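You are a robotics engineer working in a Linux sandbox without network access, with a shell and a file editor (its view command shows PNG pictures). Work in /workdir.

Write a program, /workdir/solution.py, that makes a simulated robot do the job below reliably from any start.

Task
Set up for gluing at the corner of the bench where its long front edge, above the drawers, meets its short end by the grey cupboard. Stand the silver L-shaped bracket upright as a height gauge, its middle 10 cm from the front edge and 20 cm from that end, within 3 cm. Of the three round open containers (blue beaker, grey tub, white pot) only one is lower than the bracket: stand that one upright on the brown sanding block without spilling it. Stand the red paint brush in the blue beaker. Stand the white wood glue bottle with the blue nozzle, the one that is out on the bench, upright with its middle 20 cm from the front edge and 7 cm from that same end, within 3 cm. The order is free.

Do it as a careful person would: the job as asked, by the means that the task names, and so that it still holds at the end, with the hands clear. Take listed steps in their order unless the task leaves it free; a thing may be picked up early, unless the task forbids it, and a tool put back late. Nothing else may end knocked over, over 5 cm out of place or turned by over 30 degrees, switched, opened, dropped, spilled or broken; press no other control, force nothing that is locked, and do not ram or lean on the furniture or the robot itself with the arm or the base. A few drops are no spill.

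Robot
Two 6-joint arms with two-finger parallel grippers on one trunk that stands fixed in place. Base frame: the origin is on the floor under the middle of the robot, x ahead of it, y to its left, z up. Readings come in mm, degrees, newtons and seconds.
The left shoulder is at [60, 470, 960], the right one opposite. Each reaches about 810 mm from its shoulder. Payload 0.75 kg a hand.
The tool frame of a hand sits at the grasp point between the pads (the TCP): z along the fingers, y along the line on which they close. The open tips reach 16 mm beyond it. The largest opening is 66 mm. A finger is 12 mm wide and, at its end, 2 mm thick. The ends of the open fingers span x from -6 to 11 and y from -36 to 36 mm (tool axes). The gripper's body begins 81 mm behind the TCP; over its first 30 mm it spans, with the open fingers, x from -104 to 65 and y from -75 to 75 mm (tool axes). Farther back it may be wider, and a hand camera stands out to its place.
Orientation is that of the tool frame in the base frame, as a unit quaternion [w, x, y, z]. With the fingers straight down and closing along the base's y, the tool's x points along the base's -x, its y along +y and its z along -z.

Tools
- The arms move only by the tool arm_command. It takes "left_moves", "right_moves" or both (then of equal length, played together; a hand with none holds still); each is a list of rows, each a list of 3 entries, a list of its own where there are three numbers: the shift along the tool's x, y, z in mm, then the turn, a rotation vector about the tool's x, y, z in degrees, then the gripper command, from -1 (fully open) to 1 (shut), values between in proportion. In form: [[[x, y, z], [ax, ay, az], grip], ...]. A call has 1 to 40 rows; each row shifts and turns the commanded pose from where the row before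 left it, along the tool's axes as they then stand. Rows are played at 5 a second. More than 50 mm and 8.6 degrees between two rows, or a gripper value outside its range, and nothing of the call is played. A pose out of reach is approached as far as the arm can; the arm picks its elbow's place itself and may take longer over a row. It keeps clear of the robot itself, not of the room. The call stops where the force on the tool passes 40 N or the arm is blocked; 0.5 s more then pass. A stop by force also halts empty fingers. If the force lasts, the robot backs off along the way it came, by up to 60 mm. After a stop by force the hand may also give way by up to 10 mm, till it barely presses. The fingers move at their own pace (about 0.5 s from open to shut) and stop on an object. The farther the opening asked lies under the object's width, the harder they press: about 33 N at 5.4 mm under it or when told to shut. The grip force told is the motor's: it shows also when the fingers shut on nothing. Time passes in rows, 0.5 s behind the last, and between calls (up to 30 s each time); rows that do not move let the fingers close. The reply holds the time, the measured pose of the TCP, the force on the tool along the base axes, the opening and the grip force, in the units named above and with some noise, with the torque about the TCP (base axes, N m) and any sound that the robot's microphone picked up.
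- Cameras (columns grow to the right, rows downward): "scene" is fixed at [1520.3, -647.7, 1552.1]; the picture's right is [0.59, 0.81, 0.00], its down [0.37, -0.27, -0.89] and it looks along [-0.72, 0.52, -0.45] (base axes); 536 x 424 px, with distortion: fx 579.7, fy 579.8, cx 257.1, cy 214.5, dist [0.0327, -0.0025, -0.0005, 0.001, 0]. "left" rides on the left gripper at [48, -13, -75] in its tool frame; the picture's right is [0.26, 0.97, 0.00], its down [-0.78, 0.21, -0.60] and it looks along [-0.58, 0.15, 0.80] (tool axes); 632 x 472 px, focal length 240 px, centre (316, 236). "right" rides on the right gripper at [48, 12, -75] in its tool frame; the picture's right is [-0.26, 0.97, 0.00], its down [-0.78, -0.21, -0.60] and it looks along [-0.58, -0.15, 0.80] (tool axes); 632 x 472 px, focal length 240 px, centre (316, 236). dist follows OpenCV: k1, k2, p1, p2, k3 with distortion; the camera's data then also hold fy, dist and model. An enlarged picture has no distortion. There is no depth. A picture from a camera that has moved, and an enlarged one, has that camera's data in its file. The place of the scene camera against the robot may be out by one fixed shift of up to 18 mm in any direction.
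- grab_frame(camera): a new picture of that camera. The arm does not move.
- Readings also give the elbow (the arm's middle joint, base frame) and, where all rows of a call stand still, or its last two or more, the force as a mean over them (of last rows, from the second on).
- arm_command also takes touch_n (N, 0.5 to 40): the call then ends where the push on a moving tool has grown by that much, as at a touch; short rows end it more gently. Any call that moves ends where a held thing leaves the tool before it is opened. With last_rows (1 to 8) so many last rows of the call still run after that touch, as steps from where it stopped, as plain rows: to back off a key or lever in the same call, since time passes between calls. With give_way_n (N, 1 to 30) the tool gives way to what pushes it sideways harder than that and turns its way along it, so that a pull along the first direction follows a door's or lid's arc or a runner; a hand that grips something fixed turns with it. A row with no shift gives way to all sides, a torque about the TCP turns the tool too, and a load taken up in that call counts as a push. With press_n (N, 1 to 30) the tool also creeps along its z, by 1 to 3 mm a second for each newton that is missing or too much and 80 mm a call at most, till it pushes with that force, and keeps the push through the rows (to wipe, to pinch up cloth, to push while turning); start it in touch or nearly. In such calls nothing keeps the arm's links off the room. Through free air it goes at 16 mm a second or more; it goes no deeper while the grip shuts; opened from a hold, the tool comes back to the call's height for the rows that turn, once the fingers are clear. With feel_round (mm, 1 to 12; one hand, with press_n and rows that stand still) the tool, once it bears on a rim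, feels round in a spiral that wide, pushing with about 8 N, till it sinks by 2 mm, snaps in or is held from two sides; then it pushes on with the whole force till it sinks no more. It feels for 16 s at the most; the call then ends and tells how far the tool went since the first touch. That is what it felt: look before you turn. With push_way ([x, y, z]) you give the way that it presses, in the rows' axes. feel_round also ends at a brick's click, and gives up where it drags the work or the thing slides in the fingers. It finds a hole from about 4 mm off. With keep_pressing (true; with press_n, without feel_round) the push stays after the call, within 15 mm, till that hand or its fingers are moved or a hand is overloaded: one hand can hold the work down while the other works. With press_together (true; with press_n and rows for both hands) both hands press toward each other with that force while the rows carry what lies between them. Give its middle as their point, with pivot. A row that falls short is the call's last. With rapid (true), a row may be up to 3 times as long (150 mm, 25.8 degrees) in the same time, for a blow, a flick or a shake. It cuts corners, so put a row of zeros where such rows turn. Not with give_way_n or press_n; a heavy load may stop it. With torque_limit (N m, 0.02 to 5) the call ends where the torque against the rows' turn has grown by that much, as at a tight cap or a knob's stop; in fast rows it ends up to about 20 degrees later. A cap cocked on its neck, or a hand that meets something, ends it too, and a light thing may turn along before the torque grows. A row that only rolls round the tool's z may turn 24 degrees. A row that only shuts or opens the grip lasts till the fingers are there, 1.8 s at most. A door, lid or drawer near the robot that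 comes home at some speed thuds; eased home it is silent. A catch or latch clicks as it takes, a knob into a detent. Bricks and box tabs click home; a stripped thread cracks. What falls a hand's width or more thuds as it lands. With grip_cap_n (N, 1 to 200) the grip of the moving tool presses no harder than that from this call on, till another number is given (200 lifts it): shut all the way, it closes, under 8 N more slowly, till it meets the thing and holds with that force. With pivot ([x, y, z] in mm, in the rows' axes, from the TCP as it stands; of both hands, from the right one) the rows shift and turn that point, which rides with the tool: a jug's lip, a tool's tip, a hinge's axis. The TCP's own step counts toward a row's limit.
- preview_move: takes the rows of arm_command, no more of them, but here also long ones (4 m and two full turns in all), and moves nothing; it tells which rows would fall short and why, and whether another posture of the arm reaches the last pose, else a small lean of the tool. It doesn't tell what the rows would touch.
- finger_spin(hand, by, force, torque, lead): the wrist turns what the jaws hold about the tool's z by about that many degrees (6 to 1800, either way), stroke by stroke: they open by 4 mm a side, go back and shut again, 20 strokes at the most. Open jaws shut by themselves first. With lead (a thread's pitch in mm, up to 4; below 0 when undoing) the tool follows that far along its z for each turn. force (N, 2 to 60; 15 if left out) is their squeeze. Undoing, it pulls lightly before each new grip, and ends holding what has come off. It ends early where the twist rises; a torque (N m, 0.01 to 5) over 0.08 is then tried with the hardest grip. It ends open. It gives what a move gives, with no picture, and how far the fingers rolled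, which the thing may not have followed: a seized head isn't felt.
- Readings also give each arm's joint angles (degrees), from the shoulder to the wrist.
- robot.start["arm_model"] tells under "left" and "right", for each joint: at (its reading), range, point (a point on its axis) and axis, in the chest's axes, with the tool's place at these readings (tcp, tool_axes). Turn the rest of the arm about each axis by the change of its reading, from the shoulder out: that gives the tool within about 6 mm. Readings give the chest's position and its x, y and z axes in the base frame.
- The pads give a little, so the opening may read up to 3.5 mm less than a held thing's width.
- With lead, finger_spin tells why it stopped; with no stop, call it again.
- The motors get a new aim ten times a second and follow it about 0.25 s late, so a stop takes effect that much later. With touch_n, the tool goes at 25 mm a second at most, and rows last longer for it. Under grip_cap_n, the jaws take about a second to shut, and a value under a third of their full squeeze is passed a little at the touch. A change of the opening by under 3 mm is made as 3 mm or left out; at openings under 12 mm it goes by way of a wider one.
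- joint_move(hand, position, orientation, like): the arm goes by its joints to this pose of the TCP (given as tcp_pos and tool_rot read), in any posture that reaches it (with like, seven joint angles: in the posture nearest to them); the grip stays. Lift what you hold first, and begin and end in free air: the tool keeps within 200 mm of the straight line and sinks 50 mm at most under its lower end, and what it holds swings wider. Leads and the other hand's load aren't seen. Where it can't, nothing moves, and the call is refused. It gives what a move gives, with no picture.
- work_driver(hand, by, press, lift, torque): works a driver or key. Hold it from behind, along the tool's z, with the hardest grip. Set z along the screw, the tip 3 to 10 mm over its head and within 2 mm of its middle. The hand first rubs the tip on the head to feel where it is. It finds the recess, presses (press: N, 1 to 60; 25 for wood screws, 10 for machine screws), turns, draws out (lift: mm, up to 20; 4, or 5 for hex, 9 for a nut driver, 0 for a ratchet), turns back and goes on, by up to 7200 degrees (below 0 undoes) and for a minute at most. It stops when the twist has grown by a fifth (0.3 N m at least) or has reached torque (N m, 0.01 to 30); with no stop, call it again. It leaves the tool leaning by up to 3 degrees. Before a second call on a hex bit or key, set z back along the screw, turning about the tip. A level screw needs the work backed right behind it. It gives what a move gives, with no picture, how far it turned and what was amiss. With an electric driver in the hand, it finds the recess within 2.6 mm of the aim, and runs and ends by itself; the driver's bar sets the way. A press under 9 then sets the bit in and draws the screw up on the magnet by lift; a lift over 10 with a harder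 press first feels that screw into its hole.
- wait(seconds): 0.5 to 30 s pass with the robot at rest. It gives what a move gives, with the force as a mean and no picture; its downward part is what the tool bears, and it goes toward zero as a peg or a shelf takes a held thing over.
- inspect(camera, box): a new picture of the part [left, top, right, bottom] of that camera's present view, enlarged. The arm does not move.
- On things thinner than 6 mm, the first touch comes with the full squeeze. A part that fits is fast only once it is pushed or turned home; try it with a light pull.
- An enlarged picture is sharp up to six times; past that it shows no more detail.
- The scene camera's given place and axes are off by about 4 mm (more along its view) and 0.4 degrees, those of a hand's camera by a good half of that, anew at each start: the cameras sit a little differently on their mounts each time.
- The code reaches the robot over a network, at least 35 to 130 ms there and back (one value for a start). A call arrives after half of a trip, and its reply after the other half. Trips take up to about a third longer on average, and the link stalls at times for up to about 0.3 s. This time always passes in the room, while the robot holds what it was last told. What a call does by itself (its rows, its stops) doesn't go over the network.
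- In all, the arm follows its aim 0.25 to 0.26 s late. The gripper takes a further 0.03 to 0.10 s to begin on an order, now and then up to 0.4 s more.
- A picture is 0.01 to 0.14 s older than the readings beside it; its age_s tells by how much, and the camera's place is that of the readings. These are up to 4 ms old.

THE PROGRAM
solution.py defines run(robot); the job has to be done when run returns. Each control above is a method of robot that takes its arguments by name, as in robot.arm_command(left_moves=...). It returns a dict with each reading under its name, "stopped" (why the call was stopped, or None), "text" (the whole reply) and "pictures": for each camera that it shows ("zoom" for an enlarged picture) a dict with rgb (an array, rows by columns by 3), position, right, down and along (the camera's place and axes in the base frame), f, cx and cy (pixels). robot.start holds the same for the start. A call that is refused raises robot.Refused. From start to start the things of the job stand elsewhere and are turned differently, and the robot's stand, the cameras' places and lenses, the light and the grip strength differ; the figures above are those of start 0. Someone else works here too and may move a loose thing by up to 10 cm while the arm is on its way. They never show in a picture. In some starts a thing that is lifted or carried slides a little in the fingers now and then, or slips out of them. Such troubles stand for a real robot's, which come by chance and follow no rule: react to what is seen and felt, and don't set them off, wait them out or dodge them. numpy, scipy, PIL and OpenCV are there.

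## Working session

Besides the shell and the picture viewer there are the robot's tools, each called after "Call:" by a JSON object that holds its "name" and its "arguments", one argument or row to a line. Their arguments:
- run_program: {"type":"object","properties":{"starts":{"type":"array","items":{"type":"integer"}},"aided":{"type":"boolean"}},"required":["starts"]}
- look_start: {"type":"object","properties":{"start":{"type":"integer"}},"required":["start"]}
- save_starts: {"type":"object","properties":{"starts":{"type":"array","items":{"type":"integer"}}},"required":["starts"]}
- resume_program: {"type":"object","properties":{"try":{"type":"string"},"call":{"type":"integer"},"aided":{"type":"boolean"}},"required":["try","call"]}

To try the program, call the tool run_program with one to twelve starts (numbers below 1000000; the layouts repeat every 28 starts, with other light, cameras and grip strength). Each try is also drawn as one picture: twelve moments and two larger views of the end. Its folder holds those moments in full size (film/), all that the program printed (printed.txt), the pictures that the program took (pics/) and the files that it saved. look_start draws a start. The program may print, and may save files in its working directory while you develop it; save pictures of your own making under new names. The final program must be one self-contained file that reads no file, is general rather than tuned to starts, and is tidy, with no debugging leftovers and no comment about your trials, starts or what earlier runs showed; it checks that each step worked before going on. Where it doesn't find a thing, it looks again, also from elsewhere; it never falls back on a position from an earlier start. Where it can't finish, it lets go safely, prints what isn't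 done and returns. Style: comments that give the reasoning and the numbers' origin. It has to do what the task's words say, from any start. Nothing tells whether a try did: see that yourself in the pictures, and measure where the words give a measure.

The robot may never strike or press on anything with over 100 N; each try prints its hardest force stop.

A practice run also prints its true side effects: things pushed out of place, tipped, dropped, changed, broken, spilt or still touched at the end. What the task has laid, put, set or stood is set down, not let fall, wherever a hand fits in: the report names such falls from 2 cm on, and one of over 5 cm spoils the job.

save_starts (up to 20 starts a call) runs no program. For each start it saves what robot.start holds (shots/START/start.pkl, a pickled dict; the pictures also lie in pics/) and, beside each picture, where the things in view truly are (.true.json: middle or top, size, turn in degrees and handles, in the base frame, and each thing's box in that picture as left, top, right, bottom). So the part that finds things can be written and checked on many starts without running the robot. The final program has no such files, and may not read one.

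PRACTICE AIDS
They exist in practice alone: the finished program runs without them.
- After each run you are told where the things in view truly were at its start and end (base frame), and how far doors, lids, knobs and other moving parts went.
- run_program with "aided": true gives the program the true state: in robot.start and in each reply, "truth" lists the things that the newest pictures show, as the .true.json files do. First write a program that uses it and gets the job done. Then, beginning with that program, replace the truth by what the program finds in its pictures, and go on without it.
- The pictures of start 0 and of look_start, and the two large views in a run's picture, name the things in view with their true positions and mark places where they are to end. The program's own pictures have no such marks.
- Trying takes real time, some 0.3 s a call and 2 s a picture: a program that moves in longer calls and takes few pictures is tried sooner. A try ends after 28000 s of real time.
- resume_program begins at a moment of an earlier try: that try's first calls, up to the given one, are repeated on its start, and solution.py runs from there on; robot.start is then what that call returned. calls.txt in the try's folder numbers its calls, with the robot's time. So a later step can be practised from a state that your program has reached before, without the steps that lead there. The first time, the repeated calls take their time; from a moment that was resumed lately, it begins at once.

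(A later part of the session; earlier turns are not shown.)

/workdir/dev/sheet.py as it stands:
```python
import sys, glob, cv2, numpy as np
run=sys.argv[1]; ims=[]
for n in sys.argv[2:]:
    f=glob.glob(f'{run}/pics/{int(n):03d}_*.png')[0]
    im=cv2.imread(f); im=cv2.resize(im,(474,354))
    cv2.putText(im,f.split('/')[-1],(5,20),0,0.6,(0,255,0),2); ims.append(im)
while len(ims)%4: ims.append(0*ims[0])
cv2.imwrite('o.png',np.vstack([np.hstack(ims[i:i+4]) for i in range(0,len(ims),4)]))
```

Call:
{"name": "run_program", "arguments": {
  "starts": [3000,3001,3002,3003,3004,3005,3006,3007,3008,3009]
}}

```text
start 3000: the program ran to its end; ended at 356 s after 277 calls; force stops 0; side effects: none; picture: runs/031_start3000/film.png
truly, at the start (base frame, mm): angle bracket middle [522.0, 243.0, 880.0], turned 121.0 degrees; workbench top top [1168.0, -246.0, 850.0], turned -135.0 degrees; glue pot middle [433.0, 178.0, 870.0], turned 87.0 degrees; sanding block middle [325.0, 116.0, 865.0], turned 43.0 degrees; paint brush middle [624.0, -120.0, 857.0], turned -22.0 degrees; water beaker middle [537.0, 83.0, 890.0], turned 36.0 degrees; glue bottle middle [586.0, 326.0, 937.0], turned 17.0 degrees; drawer box right wheel middle [416.0, 577.0, 842.0], turned to 0.0 degrees (shut 0.0, open 360.0); glue tub middle [629.0, 35.0, 893.0], turned -135.0 degrees
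truly, at the end (base frame, mm): angle bracket middle [458.0, 43.0, 880.0], turned -166.0 degrees; workbench top top [1168.0, -246.0, 850.0], turned -135.0 degrees; glue pot middle [325.0, 114.0, 900.0], turned 67.0 degrees; sanding block middle [325.0, 116.0, 865.0], turned 43.0 degrees; paint brush middle [533.0, 61.0, 936.0], turned 80.0 degrees; water beaker middle [537.0, 83.0, 890.0], turned 36.0 degrees; glue bottle middle [441.0, 201.0, 937.0], turned -15.0 degrees; drawer box right wheel middle [416.0, 577.0, 842.0], turned to 0.0 degrees (shut 0.0, open 360.0)
truly, parts that move: drawer box right wheel turns from 0 (shut) to 360 (open) degrees: 0 at the start, 0 to 0 on the way, 0 at the end; mirror panel turns from 0 (shut) to 50 (open) degrees: 0 at the start, 0 to 0 on the way, 0 at the end; mirror light key slides from 0 (shut) to 3 (open) mm: -0 at the start, -0 to -0 on the way, -0 at the end; left bench drawer slides from 0 (shut) to 380 (open) mm: 0 at the start, 0 to 0 on the way, 0 at the end
Trouble: the bracket has moved
The job is done.

start 3001: the program ran to its end; ended at 402 s after 310 calls; force stops 0; side effects: none; picture: runs/031_start3001/film.png
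truly, at the start (base frame, mm): angle bracket middle [495.0, 211.0, 880.0], turned -66.0 degrees; workbench top top [1168.0, -317.0, 850.0], turned -135.0 degrees; glue pot middle [424.0, 170.0, 870.0], turned 41.0 degrees; sanding block middle [353.0, 53.0, 865.0], turned -81.0 degrees; paint brush middle [692.0, -220.0, 857.0], turned -120.0 degrees; water beaker middle [547.0, 57.0, 890.0], turned -94.0 degrees; glue bottle middle [670.0, 132.0, 937.0], turned 141.0 degrees; glue tub middle [629.0, -35.0, 893.0], turned -135.0 degrees; drawer box right wheel middle [416.0, 506.0, 842.0], turned to 0.0 degrees (shut 0.0, open 360.0)
truly, at the end (base frame, mm): angle bracket middle [465.0, -36.0, 880.0], turned -106.0 degrees; workbench top top [1168.0, -317.0, 850.0], turned -135.0 degrees; glue pot middle [355.0, 49.0, 900.0], turned 23.0 degrees; sanding block middle [353.0, 53.0, 865.0], turned -81.0 degrees; paint brush middle [553.0, 36.0, 936.0], turned 107.0 degrees; water beaker middle [546.0, 57.0, 890.0], turned -94.0 degrees; glue bottle middle [445.0, 130.0, 937.0], turned 96.0 degrees; drawer box right wheel middle [416.0, 506.0, 842.0], turned to 0.0 degrees (shut 0.0, open 360.0); glue tub middle [629.0, -35.0, 893.0], turned -135.0 degrees
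truly, parts that move: drawer box right wheel turns from 0 (shut) to 360 (open) degrees: 0 at the start, 0 to 0 on the way, 0 at the end; mirror panel turns from 0 (shut) to 50 (open) degrees: 0 at the start, 0 to 0 on the way, 0 at the end; mirror light key slides from 0 (shut) to 3 (open) mm: -0 at the start, -0 to -0 on the way, -0 at the end; left bench drawer slides from 0 (shut) to 380 (open) mm: 0 at the start, 0 to 0 on the way, 0 at the end
Trouble: the bracket has moved
The job is done.

start 3002: the program ran to its end; ended at 594 s after 486 calls; force stops 0; side effects: none; picture: runs/031_start3002/film.png
truly, at the start (base frame, mm): angle bracket middle [539.0, 290.0, 880.0], turned -177.0 degrees; workbench top top [1204.0, -281.0, 850.0], turned -135.0 degrees; glue pot middle [493.0, 139.0, 870.0], turned 146.0 degrees; sanding block middle [383.0, 79.0, 865.0], turned -33.0 degrees; paint brush middle [651.0, -161.0, 857.0], turned -136.0 degrees; water beaker middle [574.0, 92.0, 890.0], turned -53.0 degrees; glue bottle middle [650.0, 277.0, 937.0], turned -112.0 degrees; glue tub middle [665.0, 0.0, 893.0], turned -135.0 degrees
truly, at the end (base frame, mm): angle bracket middle [499.0, 0.0, 880.0], turned -120.0 degrees; workbench top top [1204.0, -281.0, 850.0], turned -135.0 degrees; glue pot middle [386.0, 78.0, 900.0], turned 127.0 degrees; sanding block middle [383.0, 79.0, 865.0], turned -33.0 degrees; paint brush middle [569.0, 70.0, 936.0], turned 77.0 degrees; water beaker middle [574.0, 92.0, 890.0], turned -53.0 degrees; glue bottle middle [480.0, 168.0, 937.0], turned -145.0 degrees; drawer box right wheel middle [451.0, 542.0, 842.0], turned to 0.0 degrees (shut 0.0, open 360.0); glue tub middle [665.0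, 0.0, 893.0], turned -135.0 degrees
truly, parts that move: mirror panel turns from 0 (shut) to 50 (open) degrees: 0 at the start, 0 to 0 on the way, 0 at the end; drawer box right wheel turns from 0 (shut) to 360 (open) degrees: 0 at the start, 0 to 0 on the way, 0 at the end; mirror light key slides from 0 (shut) to 3 (open) mm: -0 at the start, -0 to -0 on the way, -0 at the end; left bench drawer slides from 0 (shut) to 380 (open) mm: 0 at the start, 0 to 0 on the way, 0 at the end
Trouble: right arm stopped: stopped in row 7 (right hand): the held thing left the tool; the commanded pose is now the measured one
Trouble: right arm stopped: stopped in row 11 (right hand): the held thing left the tool; the commanded pose is now the measured one
The job is done.

start 3003: the program ran to its end; ended at 414 s after 306 calls; force stops 0; side effects: none; picture: runs/031_start3003/film.png
truly, at the start (base frame, mm): angle bracket middle [538.0, 144.0, 880.0], turned 117.0 degrees; workbench top top [1168.0, -317.0, 850.0], turned -135.0 degrees; glue pot middle [432.0, 115.0, 870.0], turned 176.0 degrees; sanding block middle [322.0, 30.0, 865.0], turned -119.0 degrees; paint brush middle [587.0, -136.0, 857.0], turned 135.0 degrees; water beaker middle [646.0, 93.0, 890.0], turned 38.0 degrees; glue bottle middle [599.0, 226.0, 937.0], turned -75.0 degrees; glue tub middle [629.0, -35.0, 893.0], turned -135.0 degrees
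truly, at the end (base frame, mm): angle bracket middle [464.0, -37.0, 880.0], turned 59.0 degrees; workbench top top [1168.0, -317.0, 850.0], turned -135.0 degrees; glue pot middle [322.0, 30.0, 900.0], turned 158.0 degrees; sanding block middle [322.0, 30.0, 865.0], turned -119.0 degrees; paint brush middle [647.0, 71.0, 936.0], turned 92.0 degrees; water beaker middle [646.0, 93.0, 890.0], turned 38.0 degrees; glue bottle middle [442.0, 131.0, 937.0], turned -103.0 degrees; drawer box right wheel middle [416.0, 506.0, 842.0], turned to 0.0 degrees (shut 0.0, open 360.0); glue tub middle [629.0, -35.0, 893.0], turned -135.0 degrees; frontless drawer box middle [424.0, 707.0, 863.0], turned -135.0 degrees
truly, parts that move: drawer box right wheel turns from 0 (shut) to 360 (open) degrees: 0 at the start, 0 to 0 on the way, 0 at the end; mirror panel turns from 0 (shut) to 50 (open) degrees: 0 at the start, 0 to 0 on the way, 0 at the end; left bench drawer slides from 0 (shut) to 380 (open) mm: 0 at the start, 0 to 0 on the way, 0 at the end
The job is done.

start 3004: the program ran to its end; ended at 392 s after 316 calls; force stops 0; side effects: none; picture: runs/031_start3004/film.png
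truly, at the start (base frame, mm): angle bracket middle [516.0, 246.0, 880.0], turned -66.0 degrees; workbench top top [1168.0, -317.0, 850.0], turned -135.0 degrees; glue pot middle [419.0, 140.0, 870.0], turned 137.0 degrees; sanding block middle [348.0, 57.0, 865.0], turned 99.0 degrees; paint brush middle [657.0, -262.0, 857.0], turned -137.0 degrees; water beaker middle [511.0, 46.0, 890.0], turned 164.0 degrees; glue bottle middle [705.0, 118.0, 937.0], turned 42.0 degrees; glue tub middle [629.0, -35.0, 893.0], turned -135.0 degrees
truly, at the end (base frame, mm): angle bracket middle [466.0, -36.0, 880.0], turned -90.0 degrees; workbench top top [1168.0, -317.0, 850.0], turned -135.0 degrees; glue pot middle [351.0, 51.0, 900.0], turned 120.0 degrees; sanding block middle [348.0, 57.0, 865.0], turned 99.0 degrees; paint brush middle [517.0, 24.0, 936.0], turned 106.0 degrees; water beaker middle [511.0, 46.0, 890.0], turned 164.0 degrees; glue bottle middle [443.0, 131.0, 937.0], turned -6.0 degrees; drawer box right wheel middle [416.0, 506.0, 842.0], turned to 0.0 degrees (shut 0.0, open 360.0); glue tub middle [629.0, -35.0, 893.0], turned -135.0 degrees
truly, parts that move: drawer box right wheel turns from 0 (shut) to 360 (open) degrees: 0 at the start, 0 to 0 on the way, 0 at the end; mirror panel turns from 0 (shut) to 50 (open) degrees: 0 at the start, 0 to 0 on the way, 0 at the end; mirror light key slides from 0 (shut) to 3 (open) mm: -0 at the start, -0 to -0 on the way, -0 at the end
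Trouble: the bracket has moved
The job is done.

start 3005: the program ran to its end; ended at 388 s after 318 calls; force stops 0; side effects: none; picture: runs/031_start3005/film.png
truly, at the start (base frame, mm): angle bracket middle [557.0, 226.0, 880.0], turned 47.0 degrees; workbench top top [1239.0, -317.0, 850.0], turned -135.0 degrees; glue pot middle [472.0, 134.0, 870.0], turned 117.0 degrees; sanding block middle [428.0, -37.0, 865.0], turned 134.0 degrees; paint brush middle [680.0, -218.0, 857.0], turned -122.0 degrees; water beaker middle [664.0, 64.0, 890.0], turned -152.0 degrees; glue bottle middle [660.0, 197.0, 937.0], turned -19.0 degrees
truly, at the end (base frame, mm): angle bracket middle [532.0, -36.0, 880.0], turned 45.0 degrees; workbench top top [1239.0, -317.0, 850.0], turned -135.0 degrees; glue pot middle [429.0, -38.0, 900.0], turned 92.0 degrees; sanding block middle [428.0, -37.0, 865.0], turned 134.0 degrees; paint brush middle [655.0, 44.0, 936.0], turned 66.0 degrees; water beaker middle [664.0, 64.0, 890.0], turned -152.0 degrees; glue bottle middle [513.0, 131.0, 937.0], turned -40.0 degrees; drawer box right wheel middle [486.0, 506.0, 842.0], turned to 0.0 degrees (shut 0.0, open 360.0); glue tub middle [700.0, -35.0, 893.0], turned -135.0 degrees; frontless drawer box middle [495.0, 707.0, 863.0], turned -135.0 degrees
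truly, parts that move: drawer box right wheel turns from 0 (shut) to 360 (open) degrees: 0 at the start, 0 to 0 on the way, 0 at the end; mirror panel turns from 0 (shut) to 50 (open) degrees: 0 at the start, 0 to 0 on the way, 0 at the end; left bench drawer slides from 0 (shut) to 380 (open) mm: 0 at the start, 0 to 0 on the way, 0 at the end; mirror light key slides from 0 (shut) to 3 (open) mm: -0 at the start, -0 to -0 on the way, -0 at the end; right cam lock turns from 0 (shut) to 185 (open) degrees: 0 at the start, 0 to 0 on the way, 0 at the end
Trouble: the bracket has moved
Trouble: the brush has slid in the fingers
The job is done.

start 3006: the program ran to its end; ended at 369 s after 294 calls; force stops 0; side effects: none; picture: runs/031_start3006/film.png
truly, at the start (base frame, mm): angle bracket middle [580.0, 198.0, 880.0], turned 53.0 degrees; workbench top top [1203.0, -281.0, 850.0], turned -135.0 degrees; glue pot middle [477.0, 163.0, 870.0], turned 108.0 degrees; sanding block middle [376.0, 25.0, 865.0], turned -37.0 degrees; paint brush middle [611.0, -153.0, 857.0], turned 36.0 degrees; water beaker middle [592.0, 84.0, 890.0], turned 80.0 degrees; glue bottle middle [606.0, 327.0, 937.0], turned -69.0 degrees; hand vacuum power button middle [280.0, 947.0, 952.0], slid to -0.0 (shut 0.0, open 2.0); hand vacuum middle [214.0, 994.0, 876.0], turned -35.0 degrees; frontless drawer box middle [460.0, 742.0, 863.0], turned -135.0 degrees
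truly, at the end (base frame, mm): angle bracket middle [498.0, -2.0, 880.0], turned 30.0 degrees; workbench top top [1203.0, -281.0, 850.0], turned -135.0 degrees; glue pot middle [378.0, 21.0, 900.0], turned 88.0 degrees; sanding block middle [376.0, 25.0, 865.0], turned -37.0 degrees; paint brush middle [603.0, 64.0, 936.0], turned 117.0 degrees; water beaker middle [592.0, 84.0, 890.0], turned 80.0 degrees; glue bottle middle [475.0, 166.0, 937.0], turned -98.0 degrees; drawer box right wheel middle [451.0, 542.0, 842.0], turned to 0.0 degrees (shut 0.0, open 360.0); glue tub middle [665.0, 0.0, 893.0], turned -135.0 degrees
truly, parts that move: hand vacuum power button slides from 0 (shut) to 2 (open) mm: -0 at the start, -0 to -0 on the way, -0 at the end; mirror panel turns from 0 (shut) to 50 (open) degrees: 0 at the start, 0 to 0 on the way, 0 at the end; drawer box right wheel turns from 0 (shut) to 360 (open) degrees: 0 at the start, 0 to 0 on the way, 0 at the end; left bench drawer slides from 0 (shut) to 380 (open) mm: 0 at the start, 0 to 0 on the way, 0 at the end; mirror light key slides from 0 (shut) to 3 (open) mm: -0 at the start, -0 to -0 on the way, -0 at the end
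Trouble: the bottle has slid in the fingers
The job is done.

start 3007: the program ran to its end; ended at 383 s after 301 calls; force stops 0; side effects: none; picture: runs/031_start3007/film.png
truly, at the start (base frame, mm): angle bracket middle [517.0, 180.0, 880.0], turned -61.0 degrees; workbench top top [1203.0, -352.0, 850.0], turned -135.0 degrees; glue pot middle [555.0, -5.0, 870.0], turned -16.0 degrees; sanding block middle [362.0, 17.0, 865.0], turned 101.0 degrees; paint brush middle [677.0, -296.0, 857.0], turned -144.0 degrees; water beaker middle [660.0, 93.0, 890.0], turned 179.0 degrees; glue bottle middle [643.0, 243.0, 937.0], turned 29.0 degrees; drawer box right wheel middle [451.0, 471.0, 842.0], turned to 0.0 degrees (shut 0.0, open 360.0); glue tub middle [665.0, -71.0, 893.0], turned -135.0 degrees
truly, at the end (base frame, mm): angle bracket middle [491.0, -71.0, 880.0], turned -106.0 degrees; workbench top top [1203.0, -352.0, 850.0], turned -135.0 degrees; glue pot middle [362.0, 15.0, 900.0], turned -45.0 degrees; sanding block middle [362.0, 17.0, 865.0], turned 101.0 degrees; paint brush middle [658.0, 74.0, 936.0], turned 79.0 degrees; water beaker middle [662.0, 95.0, 890.0], turned -180.0 degrees; glue bottle middle [477.0, 93.0, 937.0], turned -1.0 degrees; drawer box right wheel middle [451.0, 471.0, 842.0], turned to 0.0 degrees (shut 0.0, open 360.0); glue tub middle [665.0, -71.0, 893.0], turned -135.0 degrees; frontless drawer box middle [460.0, 672.0, 863.0], turned -135.0 degrees
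truly, parts that move: drawer box right wheel turns from 0 (shut) to 360 (open) degrees: 0 at the start, 0 to 0 on the way, 0 at the end; mirror panel turns from 0 (shut) to 50 (open) degrees: 0 at the start, 0 to 0 on the way, 0 at the end; right cam lock turns from 0 (shut) to 185 (open) degrees: 0 at the start, 0 to 0 on the way, 0 at the end; left bench drawer slides from 0 (shut) to 380 (open) mm: 0 at the start, 0 to 0 on the way, 0 at the end; mirror light key slides from 0 (shut) to 3 (open) mm: -0 at the start, -0 to -0 on the way, -0 at the end
The job is done.

start 3008: the program ran to its end; ended at 394 s after 301 calls; force stops 0; side effects: none; picture: runs/031_start3008/film.png
truly, at the start (base frame, mm): angle bracket middle [488.0, 208.0, 880.0], turned -168.0 degrees; workbench top top [1168.0, -317.0, 850.0], turned -135.0 degrees; glue pot middle [458.0, 92.0, 870.0], turned -162.0 degrees; sanding block middle [349.0, 50.0, 865.0], turned -26.0 degrees; paint brush middle [641.0, -209.0, 857.0], turned -162.0 degrees; water beaker middle [564.0, 59.0, 890.0], turned 56.0 degrees; glue bottle middle [637.0, 182.0, 937.0], turned 27.0 degrees; glue tub middle [629.0, -35.0, 893.0], turned -135.0 degrees
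truly, at the end (base frame, mm): angle bracket middle [463.0, -37.0, 880.0], turned -150.0 degrees; workbench top top [1168.0, -317.0, 850.0], turned -135.0 degrees; glue pot middle [350.0, 49.0, 900.0], turned 180.0 degrees; sanding block middle [349.0, 50.0, 865.0], turned -26.0 degrees; paint brush middle [556.0, 38.0, 936.0], turned 70.0 degrees; water beaker middle [564.0, 59.0, 890.0], turned 56.0 degrees; glue bottle middle [441.0, 126.0, 937.0], turned -14.0 degrees; drawer box right wheel middle [416.0, 506.0, 842.0], turned to 0.0 degrees (shut 0.0, open 360.0); glue tub middle [629.0, -35.0, 893.0], turned -135.0 degrees; frontless drawer box middle [424.0, 707.0, 863.0], turned -135.0 degrees
truly, parts that move: mirror panel turns from 0 (shut) to 50 (open) degrees: 0 at the start, 0 to 0 on the way, 0 at the end; drawer box right wheel turns from 0 (shut) to 360 (open) degrees: 0 at the start, 0 to 0 on the way, 0 at the end; left bench drawer slides from 0 (shut) to 380 (open) mm: 0 at the start, 0 to 0 on the way, 0 at the end; mirror light key slides from 0 (shut) to 3 (open) mm: -0 at the start, -0 to -0 on the way, -0 at the end
The job is done.

start 3009: the program ran to its end; ended at 385 s after 292 calls; force stops 0; side effects: none; picture: runs/031_start3009/film.png
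truly, at the start (base frame, mm): angle bracket middle [559.0, 220.0, 880.0], turned -12.0 degrees; workbench top top [1203.0, -352.0, 850.0], turned -135.0 degrees; glue pot middle [508.0, 130.0, 870.0], turned -170.0 degrees; sanding block middle [370.0, -13.0, 865.0], turned 36.0 degrees; paint brush middle [613.0, -182.0, 857.0], turned 157.0 degrees; water beaker middle [604.0, 8.0, 890.0], turned 156.0 degrees; glue bottle middle [664.0, 121.0, 937.0], turned -172.0 degrees
truly, at the end (base frame, mm): angle bracket middle [499.0, -71.0, 880.0], turned 0.0 degrees; workbench top top [1203.0, -352.0, 850.0], turned -135.0 degrees; glue pot middle [373.0, -14.0, 900.0], turned 161.0 degrees; sanding block middle [370.0, -14.0, 865.0], turned 36.0 degrees; paint brush middle [595.0, -13.0, 936.0], turned 69.0 degrees; water beaker middle [604.0, 9.0, 890.0], turned 156.0 degrees; glue bottle middle [477.0, 98.0, 937.0], turned 148.0 degrees; drawer box right wheel middle [451.0, 471.0, 842.0], turned to 0.0 degrees (shut 0.0, open 360.0); glue tub middle [665.0, -71.0, 893.0], turned -135.0 degrees; frontless drawer box middle [460.0, 672.0, 863.0], turned -135.0 degrees
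truly, parts that move: right cam lock turns from 0 (shut) to 185 (open) degrees: 0 at the start, 0 to 0 on the way, 0 at the end; mirror panel turns from 0 (shut) to 50 (open) degrees: 0 at the start, 0 to 0 on the way, 0 at the end; drawer box right wheel turns from 0 (shut) to 360 (open) degrees: 0 at the start, 0 to 0 on the way, 0 at the end; mirror light key slides from 0 (shut) to 3 (open) mm: -0 at the start, -0 to -0 on the way, -0 at the end
The job is done.
```

```bash
cd /workdir
cat > dev/meas.py <<'EOF'
import sys,numpy as np
# start topx topy | bracket | bottle | pot | block | brush | beaker   (x y each)
for l in sys.stdin:
    s,*v=map(float,l.split());top,bra,bot,pot,blo,bru,bea=np.reshape(v,(7,2));n=np.linalg.norm
    print(int(s),'bracket %.0f'%n(bra-top-(-707,283)),'bottle %.0f'%n(bot-top-(-728,445)),'pot-block %.0f'%n(pot-blo),'brush-beaker %.0f'%n(bru-bea))
EOF
python dev/meas.py <<'EOF'
3000 1168 -246 458 43 441 201 325 114 325 116 533 61 537 83
3001 1168 -317 465 -36 445 130 355 49 353 53 553 36 546 57
3002 1204 -281 499 0 480 168 386 78 383 79 569 70 574 92
3003 1168 -317 464 -37 442 131 322 30 322 30 647 71 646 93
3004 1168 -317 466 -36 443 131 351 51 348 57 517 24 511 46
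3005 1239 -317 532 -36 513 131 429 -38 428 -37 655 44 664 64
3006 1203 -281 498 -2 475 166 378 21 376 25 603 64 592 84
3007 1203 -352 491 -71 477 93 362 15 362 17 658 74 662 95
3008 1168 -317 463 -37 441 126 350 49 349 50 556 38 564 59
3009 1203 -352 499 -71 477 98 373 -14 370 -14 595 -13 604 9
EOF
cmp solution.py runs/031_start3002/solution.py && echo "same file as tried"
```

```text
3000 bracket 7 bottle 2 pot-block 2 brush-beaker 22
3001 bracket 4 bottle 5 pot-block 4 brush-beaker 22
3002 bracket 3 bottle 6 pot-block 3 brush-beaker 23
3003 bracket 4 bottle 4 pot-block 0 brush-beaker 22
3004 bracket 5 bottle 4 pot-block 7 brush-beaker 23
3005 bracket 2 bottle 4 pot-block 1 brush-beaker 22
3006 bracket 4 bottle 2 pot-block 4 brush-beaker 23
3007 bracket 5 bottle 2 pot-block 2 brush-beaker 21
3008 bracket 4 bottle 2 pot-block 1 brush-beaker 22
3009 bracket 4 bottle 5 pot-block 3 brush-beaker 24
same file as tried
```

View /workdir/runs/031_start3002/film.png

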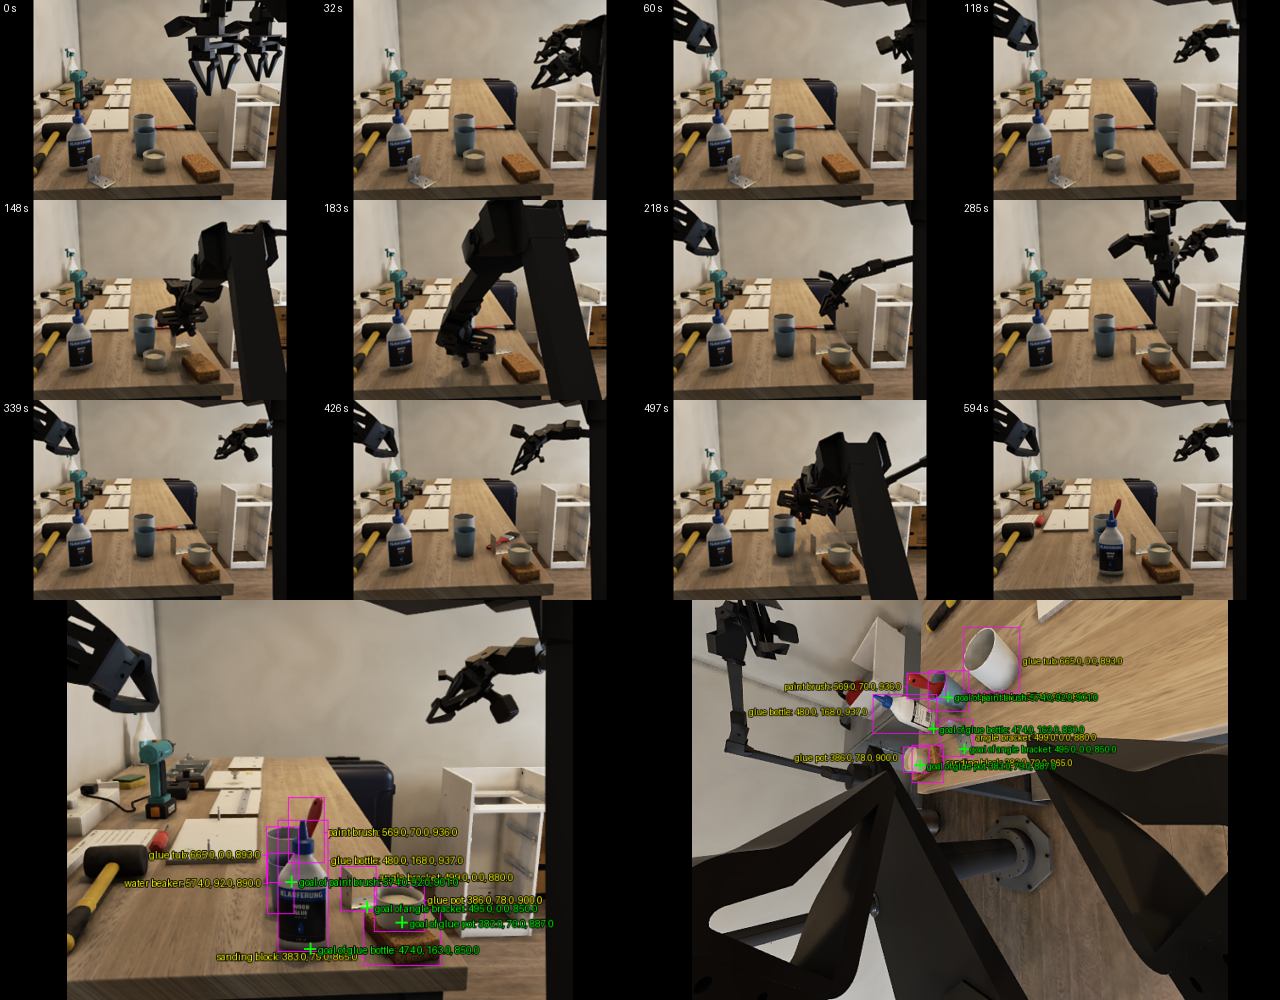

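Call:
{"name": "run_program", "arguments": {
  "starts": [3011,3012,3013,3016,3017,3018,3019,3023,3024,3025]
}}

```text
start 3011: the program ran to its end; ended at 590 s after 437 calls; force stops 0; side effects: none; picture: runs/032_start3011/film.png
truly, at the start (base frame, mm): angle bracket middle [510.0, 244.0, 880.0], turned 136.0 degrees; workbench top top [1203.0, -281.0, 850.0], turned -135.0 degrees; glue pot middle [508.0, 139.0, 870.0], turned -38.0 degrees; sanding block middle [359.0, 83.0, 865.0], turned -58.0 degrees; paint brush middle [672.0, -170.0, 857.0], turned -32.0 degrees; water beaker middle [631.0, 122.0, 890.0], turned -143.0 degrees; glue bottle middle [670.0, 271.0, 937.0], turned 138.0 degrees; glue tub middle [665.0, 0.0, 893.0], turned -135.0 degrees
truly, at the end (base frame, mm): angle bracket middle [499.0, -1.0, 880.0], turned 60.0 degrees; workbench top top [1203.0, -281.0, 850.0], turned -135.0 degrees; glue pot middle [360.0, 84.0, 900.0], turned -68.0 degrees; sanding block middle [359.0, 83.0, 865.0], turned -58.0 degrees; paint brush middle [626.0, 100.0, 936.0], turned 75.0 degrees; water beaker middle [631.0, 122.0, 890.0], turned -143.0 degrees; glue bottle middle [477.0, 162.0, 937.0], turned 141.0 degrees; drawer box right wheel middle [451.0, 542.0, 842.0], turned to 0.0 degrees (shut 0.0, open 360.0); glue tub middle [665.0, 0.0, 893.0], turned -135.0 degrees
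truly, parts that move: drawer box right wheel turns from 0 (shut) to 360 (open) degrees: 0 at the start, 0 to 0 on the way, 0 at the end; mirror panel turns from 0 (shut) to 50 (open) degrees: 0 at the start, 0 to 0 on the way, 0 at the end; left bench drawer slides from 0 (shut) to 380 (open) mm: 0 at the start, 0 to 0 on the way, 0 at the end; mirror light key slides from 0 (shut) to 3 (open) mm: -0 at the start, -0 to -0 on the way, -0 at the end
Trouble: right arm stopped: stopped in row 17 (right hand): the held thing left the tool; the commanded pose is now the measured one
Trouble: the brush has moved
The job is done.

start 3012: the program ran to its end; ended at 377 s after 308 calls; force stops 0; side effects: none; picture: runs/032_start3012/film.png
truly, at the start (base frame, mm): angle bracket middle [525.0, 313.0, 880.0], turned 110.0 degrees; workbench top top [1168.0, -246.0, 850.0], turned -135.0 degrees; glue pot middle [378.0, 192.0, 870.0], turned -37.0 degrees; sanding block middle [325.0, 91.0, 865.0], turned 47.0 degrees; paint brush middle [709.0, -168.0, 857.0], turned -113.0 degrees; water beaker middle [508.0, 119.0, 890.0], turned 46.0 degrees; glue bottle middle [689.0, 250.0, 937.0], turned 73.0 degrees; drawer box right wheel middle [416.0, 577.0, 842.0], turned to 0.0 degrees (shut 0.0, open 360.0)
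truly, at the end (base frame, mm): angle bracket middle [462.0, 35.0, 880.0], turned 74.0 degrees; workbench top top [1168.0, -246.0, 850.0], turned -135.0 degrees; glue pot middle [324.0, 91.0, 900.0], turned -40.0 degrees; sanding block middle [325.0, 91.0, 865.0], turned 47.0 degrees; paint brush middle [510.0, 144.0, 936.0], turned 102.0 degrees; water beaker middle [506.0, 167.0, 890.0], turned 65.0 degrees; glue bottle middle [441.0, 199.0, 937.0], turned 71.0 degrees; drawer box right wheel middle [416.0, 577.0, 842.0], turned to 0.0 degrees (shut 0.0, open 360.0)
truly, parts that move: drawer box right wheel turns from 0 (shut) to 360 (open) degrees: 0 at the start, 0 to 0 on the way, 0 at the end; mirror panel turns from 0 (shut) to 50 (open) degrees: 0 at the start, 0 to 0 on the way, 0 at the end; mirror light key slides from 0 (shut) to 3 (open) mm: -0 at the start, -0 to -0 on the way, -0 at the end; left bench drawer slides from 0 (shut) to 380 (open) mm: 0 at the start, 0 to 0 on the way, 0 at the end
Trouble: the brush has slid in the fingers
Trouble: the brush has slid in the fingers
Trouble: the beaker has moved
The job is done.

start 3013: the program ran to its end; ended at 359 s after 299 calls; force stops 0; side effects: none; picture: runs/032_start3013/film.png
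truly, at the start (base frame, mm): angle bracket middle [499.0, 226.0, 880.0], turned -37.0 degrees; workbench top top [1168.0, -317.0, 850.0], turned -135.0 degrees; glue pot middle [407.0, 119.0, 870.0], turned -136.0 degrees; sanding block middle [335.0, 10.0, 865.0], turned 127.0 degrees; paint brush middle [623.0, -237.0, 857.0], turned -117.0 degrees; water beaker middle [617.0, 127.0, 890.0], turned 119.0 degrees; glue bottle middle [689.0, 197.0, 937.0], turned 120.0 degrees; glue tub middle [629.0, -35.0, 893.0], turned -135.0 degrees; drawer box right wheel middle [416.0, 506.0, 842.0], turned to 0.0 degrees (shut 0.0, open 360.0)
truly, at the end (base frame, mm): angle bracket middle [462.0, -34.0, 880.0], turned -16.0 degrees; workbench top top [1168.0, -317.0, 850.0], turned -135.0 degrees; glue pot middle [338.0, 9.0, 900.0], turned -146.0 degrees; sanding block middle [335.0, 10.0, 865.0], turned 127.0 degrees; paint brush middle [614.0, 103.0, 936.0], turned 79.0 degrees; water beaker middle [618.0, 126.0, 890.0], turned 119.0 degrees; glue bottle middle [442.0, 126.0, 937.0], turned 137.0 degrees; drawer box right wheel middle [416.0, 506.0, 842.0], turned to 0.0 degrees (shut 0.0, open 360.0); glue tub middle [629.0, -35.0, 893.0], turned -135.0 degrees; frontless drawer box middle [424.0, 707.0, 863.0], turned -135.0 degrees; polystyrene corner middle [800.0, 518.0, 870.0], turned -55.0 degrees
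truly, parts that move: drawer box right wheel turns from 0 (shut) to 360 (open) degrees: 0 at the start, 0 to 0 on the way, 0 at the end; mirror panel turns from 0 (shut) to 50 (open) degrees: 0 at the start, 0 to 0 on the way, 0 at the end; mirror light key slides from 0 (shut) to 3 (open) mm: -0 at the start, -0 to -0 on the way, -0 at the end
The job is done.

start 3016: the program ran to its end; ended at 369 s after 295 calls; force stops 0; side effects: none; picture: runs/032_start3016/film.png
truly, at the start (base frame, mm): angle bracket middle [525.0, 241.0, 880.0], turned 74.0 degrees; workbench top top [1168.0, -317.0, 850.0], turned -135.0 degrees; glue pot middle [477.0, 75.0, 870.0], turned 40.0 degrees; sanding block middle [339.0, 66.0, 865.0], turned 147.0 degrees; paint brush middle [541.0, -166.0, 857.0], turned -98.0 degrees; water beaker middle [634.0, 83.0, 890.0], turned -41.0 degrees; glue bottle middle [643.0, 228.0, 937.0], turned -144.0 degrees; glue tub middle [629.0, -35.0, 893.0], turned -135.0 degrees; drawer box right wheel middle [416.0, 506.0, 842.0], turned to 0.0 degrees (shut 0.0, open 360.0)
truly, at the end (base frame, mm): angle bracket middle [463.0, -33.0, 880.0], turned 30.0 degrees; workbench top top [1168.0, -317.0, 850.0], turned -135.0 degrees; glue pot middle [340.0, 66.0, 900.0], turned 11.0 degrees; sanding block middle [339.0, 66.0, 865.0], turned 147.0 degrees; paint brush middle [628.0, 61.0, 936.0], turned 73.0 degrees; water beaker middle [634.0, 83.0, 890.0], turned -41.0 degrees; glue bottle middle [441.0, 127.0, 937.0], turned -132.0 degrees; drawer box right wheel middle [416.0, 506.0, 842.0], turned to 0.0 degrees (shut 0.0, open 360.0); glue tub middle [629.0, -35.0, 893.0], turned -135.0 degrees
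truly, parts that move: drawer box right wheel turns from 0 (shut) to 360 (open) degrees: 0 at the start, 0 to 0 on the way, 0 at the end; mirror panel turns from 0 (shut) to 50 (open) degrees: 0 at the start, 0 to 0 on the way, 0 at the end; mirror light key slides from 0 (shut) to 3 (open) mm: -0 at the start, -0 to -0 on the way, -0 at the end
The job is done.

start 3017: the program ran to its end; ended at 496 s after 391 calls; force stops 0; side effects: none; picture: runs/032_start3017/film.png
truly, at the start (base frame, mm): angle bracket middle [479.0, 262.0, 880.0], turned -150.0 degrees; workbench top top [1168.0, -246.0, 850.0], turned -135.0 degrees; glue pot middle [433.0, 184.0, 870.0], turned 36.0 degrees; sanding block middle [338.0, 136.0, 865.0], turned -43.0 degrees; paint brush middle [689.0, -127.0, 857.0], turned -143.0 degrees; water beaker middle [566.0, 177.0, 890.0], turned 99.0 degrees; glue bottle middle [609.0, 347.0, 937.0], turned 34.0 degrees; drawer box right wheel middle [416.0, 577.0, 842.0], turned to 0.0 degrees (shut 0.0, open 360.0); glue tub middle [629.0, 35.0, 893.0], turned -135.0 degrees
truly, at the end (base frame, mm): angle bracket middle [462.0, 33.0, 880.0], turned -180.0 degrees; workbench top top [1168.0, -246.0, 850.0], turned -135.0 degrees; glue pot middle [339.0, 134.0, 900.0], turned 17.0 degrees; sanding block middle [338.0, 136.0, 865.0], turned -43.0 degrees; paint brush middle [571.0, 155.0, 936.0], turned 104.0 degrees; water beaker middle [566.0, 177.0, 890.0], turned 99.0 degrees; glue bottle middle [441.0, 199.0, 937.0], turned -1.0 degrees; drawer box right wheel middle [416.0, 577.0, 842.0], turned to 0.0 degrees (shut 0.0, open 360.0); mirror panel middle [931.0, 366.0, 1050.0], turned to 0.0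 degrees (shut 0.0, open 50.0)
truly, parts that move: drawer box right wheel turns from 0 (shut) to 360 (open) degrees: 0 at the start, 0 to 0 on the way, 0 at the end; mirror panel turns from 0 (shut) to 50 (open) degrees: 0 at the start, 0 to 0 on the way, 0 at the end; mirror light key slides from 0 (shut) to 3 (open) mm: -0 at the start, -0 to -0 on the way, -0 at the end; left bench drawer slides from 0 (shut) to 380 (open) mm: 0 at the start, 0 to 0 on the way, 0 at the end; drawer box left wheel turns from 0 (shut) to 360 (open) degrees: 0 at the start, 0 to 0 on the way, 0 at the end
Trouble: right arm stopped: stopped in row 1 (right hand): the held thing left the tool; the commanded pose is now the measured one
The job is done.

start 3018: the program ran to its end; ended at 439 s after 318 calls; force stops 0; side effects: none; picture: runs/032_start3018/film.png
truly, at the start (base frame, mm): angle bracket middle [499.0, 233.0, 880.0], turned -35.0 degrees; workbench top top [1168.0, -317.0, 850.0], turned -135.0 degrees; glue pot middle [443.0, 96.0, 870.0], turned 125.0 degrees; sanding block middle [320.0, 36.0, 865.0], turned 19.0 degrees; paint brush middle [671.0, -189.0, 857.0], turned -49.0 degrees; water beaker middle [582.0, 93.0, 890.0], turned 97.0 degrees; glue bottle middle [639.0, 175.0, 937.0], turned -26.0 degrees; glue tub middle [629.0, -35.0, 893.0], turned -135.0 degrees; drawer box right wheel middle [416.0, 506.0, 842.0], turned to 0.0 degrees (shut 0.0, open 360.0)
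truly, at the end (base frame, mm): angle bracket middle [462.0, -35.0, 880.0], turned -91.0 degrees; workbench top top [1168.0, -317.0, 850.0], turned -135.0 degrees; glue pot middle [320.0, 36.0, 900.0], turned 106.0 degrees; sanding block middle [320.0, 36.0, 865.0], turned 19.0 degrees; paint brush middle [577.0, 71.0, 936.0], turned 77.0 degrees; water beaker middle [582.0, 93.0, 890.0], turned 97.0 degrees; glue bottle middle [442.0, 130.0, 937.0], turned -59.0 degrees; drawer box right wheel middle [416.0, 506.0, 842.0], turned to 0.0 degrees (shut 0.0, open 360.0); glue tub middle [629.0, -35.0, 893.0], turned -135.0 degrees; frontless drawer box middle [424.0, 707.0, 863.0], turned -135.0 degrees
truly, parts that move: drawer box right wheel turns from 0 (shut) to 360 (open) degrees: 0 at the start, 0 to 0 on the way, 0 at the end; mirror panel turns from 0 (shut) to 50 (open) degrees: 0 at the start, 0 to 0 on the way, 0 at the end; mirror light key slides from 0 (shut) to 3 (open) mm: -0 at the start, -0 to -0 on the way, -0 at the end; left bench drawer slides from 0 (shut) to 380 (open) mm: 0 at the start, 0 to 0 on the way, 0 at the end
The job is done.

start 3019: the program ran to its end; ended at 493 s after 396 calls; force stops 0; side effects: none; picture: runs/032_start3019/film.png
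truly, at the start (base frame, mm): angle bracket middle [526.0, 218.0, 880.0], turned -119.0 degrees; workbench top top [1168.0, -246.0, 850.0], turned -135.0 degrees; glue pot middle [414.0, 190.0, 870.0], turned 55.0 degrees; sanding block middle [313.0, 104.0, 865.0], turned -134.0 degrees; paint brush middle [613.0, -190.0, 857.0], turned -43.0 degrees; water beaker middle [596.0, 144.0, 890.0], turned 163.0 degrees; glue bottle middle [645.0, 267.0, 937.0], turned -40.0 degrees; drawer box right wheel middle [416.0, 577.0, 842.0], turned to 0.0 degrees (shut 0.0, open 360.0); glue tub middle [629.0, 35.0, 893.0], turned -135.0 degrees
truly, at the end (base frame, mm): angle bracket middle [465.0, 33.0, 880.0], turned -135.0 degrees; workbench top top [1168.0, -246.0, 850.0], turned -135.0 degrees; glue pot middle [313.0, 103.0, 900.0], turned 25.0 degrees; sanding block middle [313.0, 104.0, 865.0], turned -134.0 degrees; paint brush middle [607.0, 123.0, 936.0], turned 117.0 degrees; water beaker middle [596.0, 144.0, 890.0], turned 163.0 degrees; glue bottle middle [443.0, 198.0, 937.0], turned -71.0 degrees; drawer box right wheel middle [416.0, 577.0, 842.0], turned to 0.0 degrees (shut 0.0, open 360.0)
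truly, parts that move: drawer box right wheel turns from 0 (shut) to 360 (open) degrees: 0 at the start, 0 to 0 on the way, 0 at the end; mirror panel turns from 0 (shut) to 50 (open) degrees: 0 at the start, 0 to 0 on the way, 0 at the end; mirror light key slides from 0 (shut) to 3 (open) mm: -0 at the start, -0 to -0 on the way, -0 at the end; left bench drawer slides from 0 (shut) to 380 (open) mm: 0 at the start, 0 to 0 on the way, 0 at the end
Trouble: right arm stopped: stopped in row 8 (right hand): the held thing left the tool; the commanded pose is now the measured one
The job is done.

start 3023: the program ran to its end; ended at 380 s after 301 calls; force stops 0; side effects: none; picture: runs/032_start3023/film.png
truly, at the start (base frame, mm): angle bracket middle [495.0, 198.0, 880.0], turned -135.0 degrees; workbench top top [1168.0, -317.0, 850.0], turned -135.0 degrees; glue pot middle [403.0, 136.0, 870.0], turned -141.0 degrees; sanding block middle [355.0, 4.0, 865.0], turned 120.0 degrees; paint brush middle [643.0, -173.0, 857.0], turned -133.0 degrees; water beaker middle [520.0, 27.0, 890.0], turned 26.0 degrees; glue bottle middle [596.0, 254.0, 937.0], turned 120.0 degrees; glue tub middle [629.0, -35.0, 893.0], turned -135.0 degrees
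truly, at the end (base frame, mm): angle bracket middle [462.0, -35.0, 880.0], turned -91.0 degrees; workbench top top [1168.0, -317.0, 850.0], turned -135.0 degrees; glue pot middle [355.0, 1.0, 900.0], turned -152.0 degrees; sanding block middle [355.0, 4.0, 865.0], turned 120.0 degrees; paint brush middle [510.0, 6.0, 936.0], turned 66.0 degrees; water beaker middle [520.0, 28.0, 890.0], turned 26.0 degrees; glue bottle middle [442.0, 129.0, 937.0], turned 93.0 degrees; drawer box right wheel middle [416.0, 506.0, 842.0], turned to 0.0 degrees (shut 0.0, open 360.0); glue tub middle [629.0, -35.0, 893.0], turned -135.0 degrees; frontless drawer box middle [424.0, 707.0, 863.0], turned -135.0 degrees
truly, parts that move: drawer box right wheel turns from 0 (shut) to 360 (open) degrees: 0 at the start, 0 to 0 on the way, 0 at the end; mirror panel turns from 0 (shut) to 50 (open) degrees: 0 at the start, 0 to 0 on the way, 0 at the end; mirror light key slides from 0 (shut) to 3 (open) mm: -0 at the start, -0 to -0 on the way, -0 at the end
The job is done.

start 3024: the program ran to its end; ended at 370 s after 288 calls; force stops 0; side effects: none; picture: runs/032_start3024/film.png
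truly, at the start (base frame, mm): angle bracket middle [585.0, 124.0, 880.0], turned 30.0 degrees; workbench top top [1203.0, -352.0, 850.0], turned -135.0 degrees; glue pot middle [436.0, 97.0, 870.0], turned -128.0 degrees; sanding block middle [368.0, -50.0, 865.0], turned -46.0 degrees; paint brush middle [747.0, -239.0, 857.0], turned -160.0 degrees; water beaker middle [617.0, 30.0, 890.0], turned -103.0 degrees; glue bottle middle [694.0, 148.0, 937.0], turned -33.0 degrees; hand vacuum power button middle [280.0, 877.0, 952.0], slid to -0.0 (shut 0.0, open 2.0); frontless drawer box middle [460.0, 672.0, 863.0], turned -135.0 degrees; hand vacuum middle [214.0, 923.0, 876.0], turned -35.0 degrees; drawer box right wheel middle [451.0, 471.0, 842.0], turned to 0.0 degrees (shut 0.0, open 360.0)
truly, at the end (base frame, mm): angle bracket middle [499.0, -71.0, 880.0], turned 15.0 degrees; workbench top top [1203.0, -352.0, 850.0], turned -135.0 degrees; glue pot middle [372.0, -52.0, 900.0], turned -127.0 degrees; sanding block middle [368.0, -50.0, 865.0], turned -46.0 degrees; paint brush middle [628.0, 11.0, 936.0], turned 120.0 degrees; water beaker middle [617.0, 30.0, 890.0], turned -103.0 degrees; glue bottle middle [479.0, 93.0, 937.0], turned -65.0 degrees; drawer box right wheel middle [451.0, 471.0, 842.0], turned to 0.0 degrees (shut 0.0, open 360.0); glue tub middle [665.0, -71.0, 893.0], turned -135.0 degrees; frontless drawer box middle [460.0, 672.0, 863.0], turned -135.0 degrees
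truly, parts that move: hand vacuum power button slides from 0 (shut) to 2 (open) mm: -0 at the start, -0 to -0 on the way, -0 at the end; drawer box right wheel turns from 0 (shut) to 360 (open) degrees: 0 at the start, 0 to 0 on the way, 0 at the end; mirror panel turns from 0 (shut) to 50 (open) degrees: 0 at the start, 0 to 0 on the way, 0 at the end; mirror light key slides from 0 (shut) to 3 (open) mm: -0 at the start, -0 to -0 on the way, -0 at the end; left bench drawer slides from 0 (shut) to 380 (open) mm: 0 at the start, 0 to 0 on the way, 0 at the end
The job is done.

start 3025: the program ran to its end; ended at 393 s after 303 calls; force stops 0; side effects: none; picture: runs/032_start3025/film.png
truly, at the start (base frame, mm): angle bracket middle [508.0, 230.0, 880.0], turned -46.0 degrees; workbench top top [1168.0, -317.0, 850.0], turned -135.0 degrees; glue pot middle [438.0, 139.0, 870.0], turned 51.0 degrees; sanding block middle [307.0, 48.0, 865.0], turned 58.0 degrees; paint brush middle [577.0, -170.0, 857.0], turned 170.0 degrees; water beaker middle [614.0, 89.0, 890.0], turned 25.0 degrees; glue bottle middle [605.0, 217.0, 937.0], turned 65.0 degrees; glue tub middle [629.0, -35.0, 893.0], turned -135.0 degrees; drawer box right wheel middle [416.0, 506.0, 842.0], turned to 0.0 degrees (shut 0.0, open 360.0)
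truly, at the end (base frame, mm): angle bracket middle [463.0, -37.0, 880.0], turned -105.0 degrees; workbench top top [1168.0, -317.0, 850.0], turned -135.0 degrees; glue pot middle [306.0, 42.0, 900.0], turned 21.0 degrees; sanding block middle [307.0, 48.0, 865.0], turned 58.0 degrees; paint brush middle [603.0, 69.0, 936.0], turned 62.0 degrees; water beaker middle [614.0, 89.0, 890.0], turned 25.0 degrees; glue bottle middle [442.0, 125.0, 937.0], turned 66.0 degrees; drawer box right wheel middle [416.0, 506.0, 842.0], turned to 0.0 degrees (shut 0.0, open 360.0); glue tub middle [629.0, -35.0, 893.0], turned -135.0 degrees; frontless drawer box middle [424.0, 707.0, 863.0], turned -135.0 degrees
truly, parts that move: drawer box right wheel turns from 0 (shut) to 360 (open) degrees: 0 at the start, 0 to 0 on the way, 0 at the end; mirror panel turns from 0 (shut) to 50 (open) degrees: 0 at the start, 0 to 0 on the way, 0 at the end; mirror light key slides from 0 (shut) to 3 (open) mm: -0 at the start, -0 to -0 on the way, -0 at the end
Trouble: the pot has moved
Trouble: the bottle has slid in the fingers
The job is done.
```

```bash
cd /workdir
python dev/meas.py <<'EOF'
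3011 1203 -281 499 -1 477 162 360 84 359 83 626 100 631 122
3012 1168 -246 462 35 441 199 324 91 325 91 510 144 506 167
3013 1168 -317 462 -34 442 126 338 9 335 10 614 103 618 126
3016 1168 -317 463 -33 441 127 340 66 339 66 628 61 634 83
3017 1168 -246 462 33 441 199 339 134 338 136 571 155 566 177
3018 1168 -317 462 -35 442 130 320 36 320 36 577 71 582 93
3019 1168 -246 465 33 443 198 313 103 313 104 607 123 596 144
3023 1168 -317 462 -35 442 129 355 1 355 4 510 6 520 28
3024 1203 -352 499 -71 479 93 372 -52 368 -50 628 11 617 30
3025 1168 -317 463 -37 442 125 306 42 307 48 603 69 614 89
EOF
python - <<'EOF'
import glob,os,re
calls=[l.split() for l in open('/workdir/runs/032_start3012/calls.txt') if l[0].isdigit()]
g=[c for c in calls if c[3] in('grab_frame','inspect')]
f=sorted((os.path.basename(x) for x in glob.glob('/workdir/runs/032_start3012/pics/*.png') if '/000_' not in x),key=lambda s:int(s.split('_')[0]))
print(len(g),len(f));print([(c[0],c[1],x[:3]) for c,x in zip(g,f) if 'left' in x and 215<float(c[1])<345])
EOF
```

```text
3011 bracket 4 bottle 3 pot-block 1 brush-beaker 23
3012 bracket 2 bottle 1 pot-block 1 brush-beaker 23
3013 bracket 1 bottle 3 pot-block 3 brush-beaker 23
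3016 bracket 2 bottle 1 pot-block 1 brush-beaker 23
3017 bracket 4 bottle 1 pot-block 2 brush-beaker 23
3018 bracket 1 bottle 3 pot-block 0 brush-beaker 23
3019 bracket 6 bottle 3 pot-block 1 brush-beaker 24
3023 bracket 1 bottle 2 pot-block 3 brush-beaker 24
3024 bracket 4 bottle 4 pot-block 4 brush-beaker 22
3025 bracket 4 bottle 4 pot-block 6 brush-beaker 23
208 208
[('159', '222.5', '179'), ('164', '225.4', '184'), ('171', '229.9', '191'), ('180', '237.3', '201'), ('185', '244.9', '206'), ('191', '256.9', '213'), ('196', '259.9', '218'), ('201', '263.1', '223'), ('208', '269.5', '230'), ('217', '293.7', '240'), ('222', '296.6', '246'), ('227', '300.5', '251'), ('233', '303.0', '257'), ('243', '319.6', '268'), ('249', '325.8', '274'), ('256', '335.3', '282'), ('262', '338.9', '288'), ('267', '341.7', '293')]
```

```bash
cd /workdir; python dev/sheet.py runs/032_start3012 241 247 252 258 269 275 243 249 254 260 271 277 && python -c "
import cv2;im=cv2.imread('o.png');cv2.imwrite('o.png',cv2.resize(im,None,fx=.85,fy=.85,interpolation=cv2.INTER_AREA))"; awk '$1>=212 && $1<=256' runs/032_start3012/calls.txt | grep -v inspect | tr '\n' ';'
```

```text
212 279.1 s arm_command;213 280.9 s arm_command;214 282.4 s arm_command;215 291.7 s arm_command;216 293.7 s arm_command;217 293.7 s grab_frame;219 293.9 s grab_frame;221 296.6 s arm_command;222 296.6 s grab_frame;224 296.8 s grab_frame;226 300.4 s arm_command;227 300.5 s grab_frame;229 300.7 s grab_frame;231 302.2 s arm_command;232 302.9 s arm_command;233 303.0 s grab_frame;235 303.2 s grab_frame;237 304.7 s arm_command;238 308.4 s arm_command;239 313.1 s arm_command;240 314.3 s arm_command;241 316.3 s arm_command;242 319.5 s arm_command;243 319.6 s grab_frame;245 319.8 s grab_frame;247 323.7 s arm_command;248 325.8 s arm_command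;249 325.8 s grab_frame;251 326.0 s grab_frame;253 328.1 s arm_command;254 334.4 s arm_command;255 335.2 s arm_command;256 335.3 s grab_frame;
```

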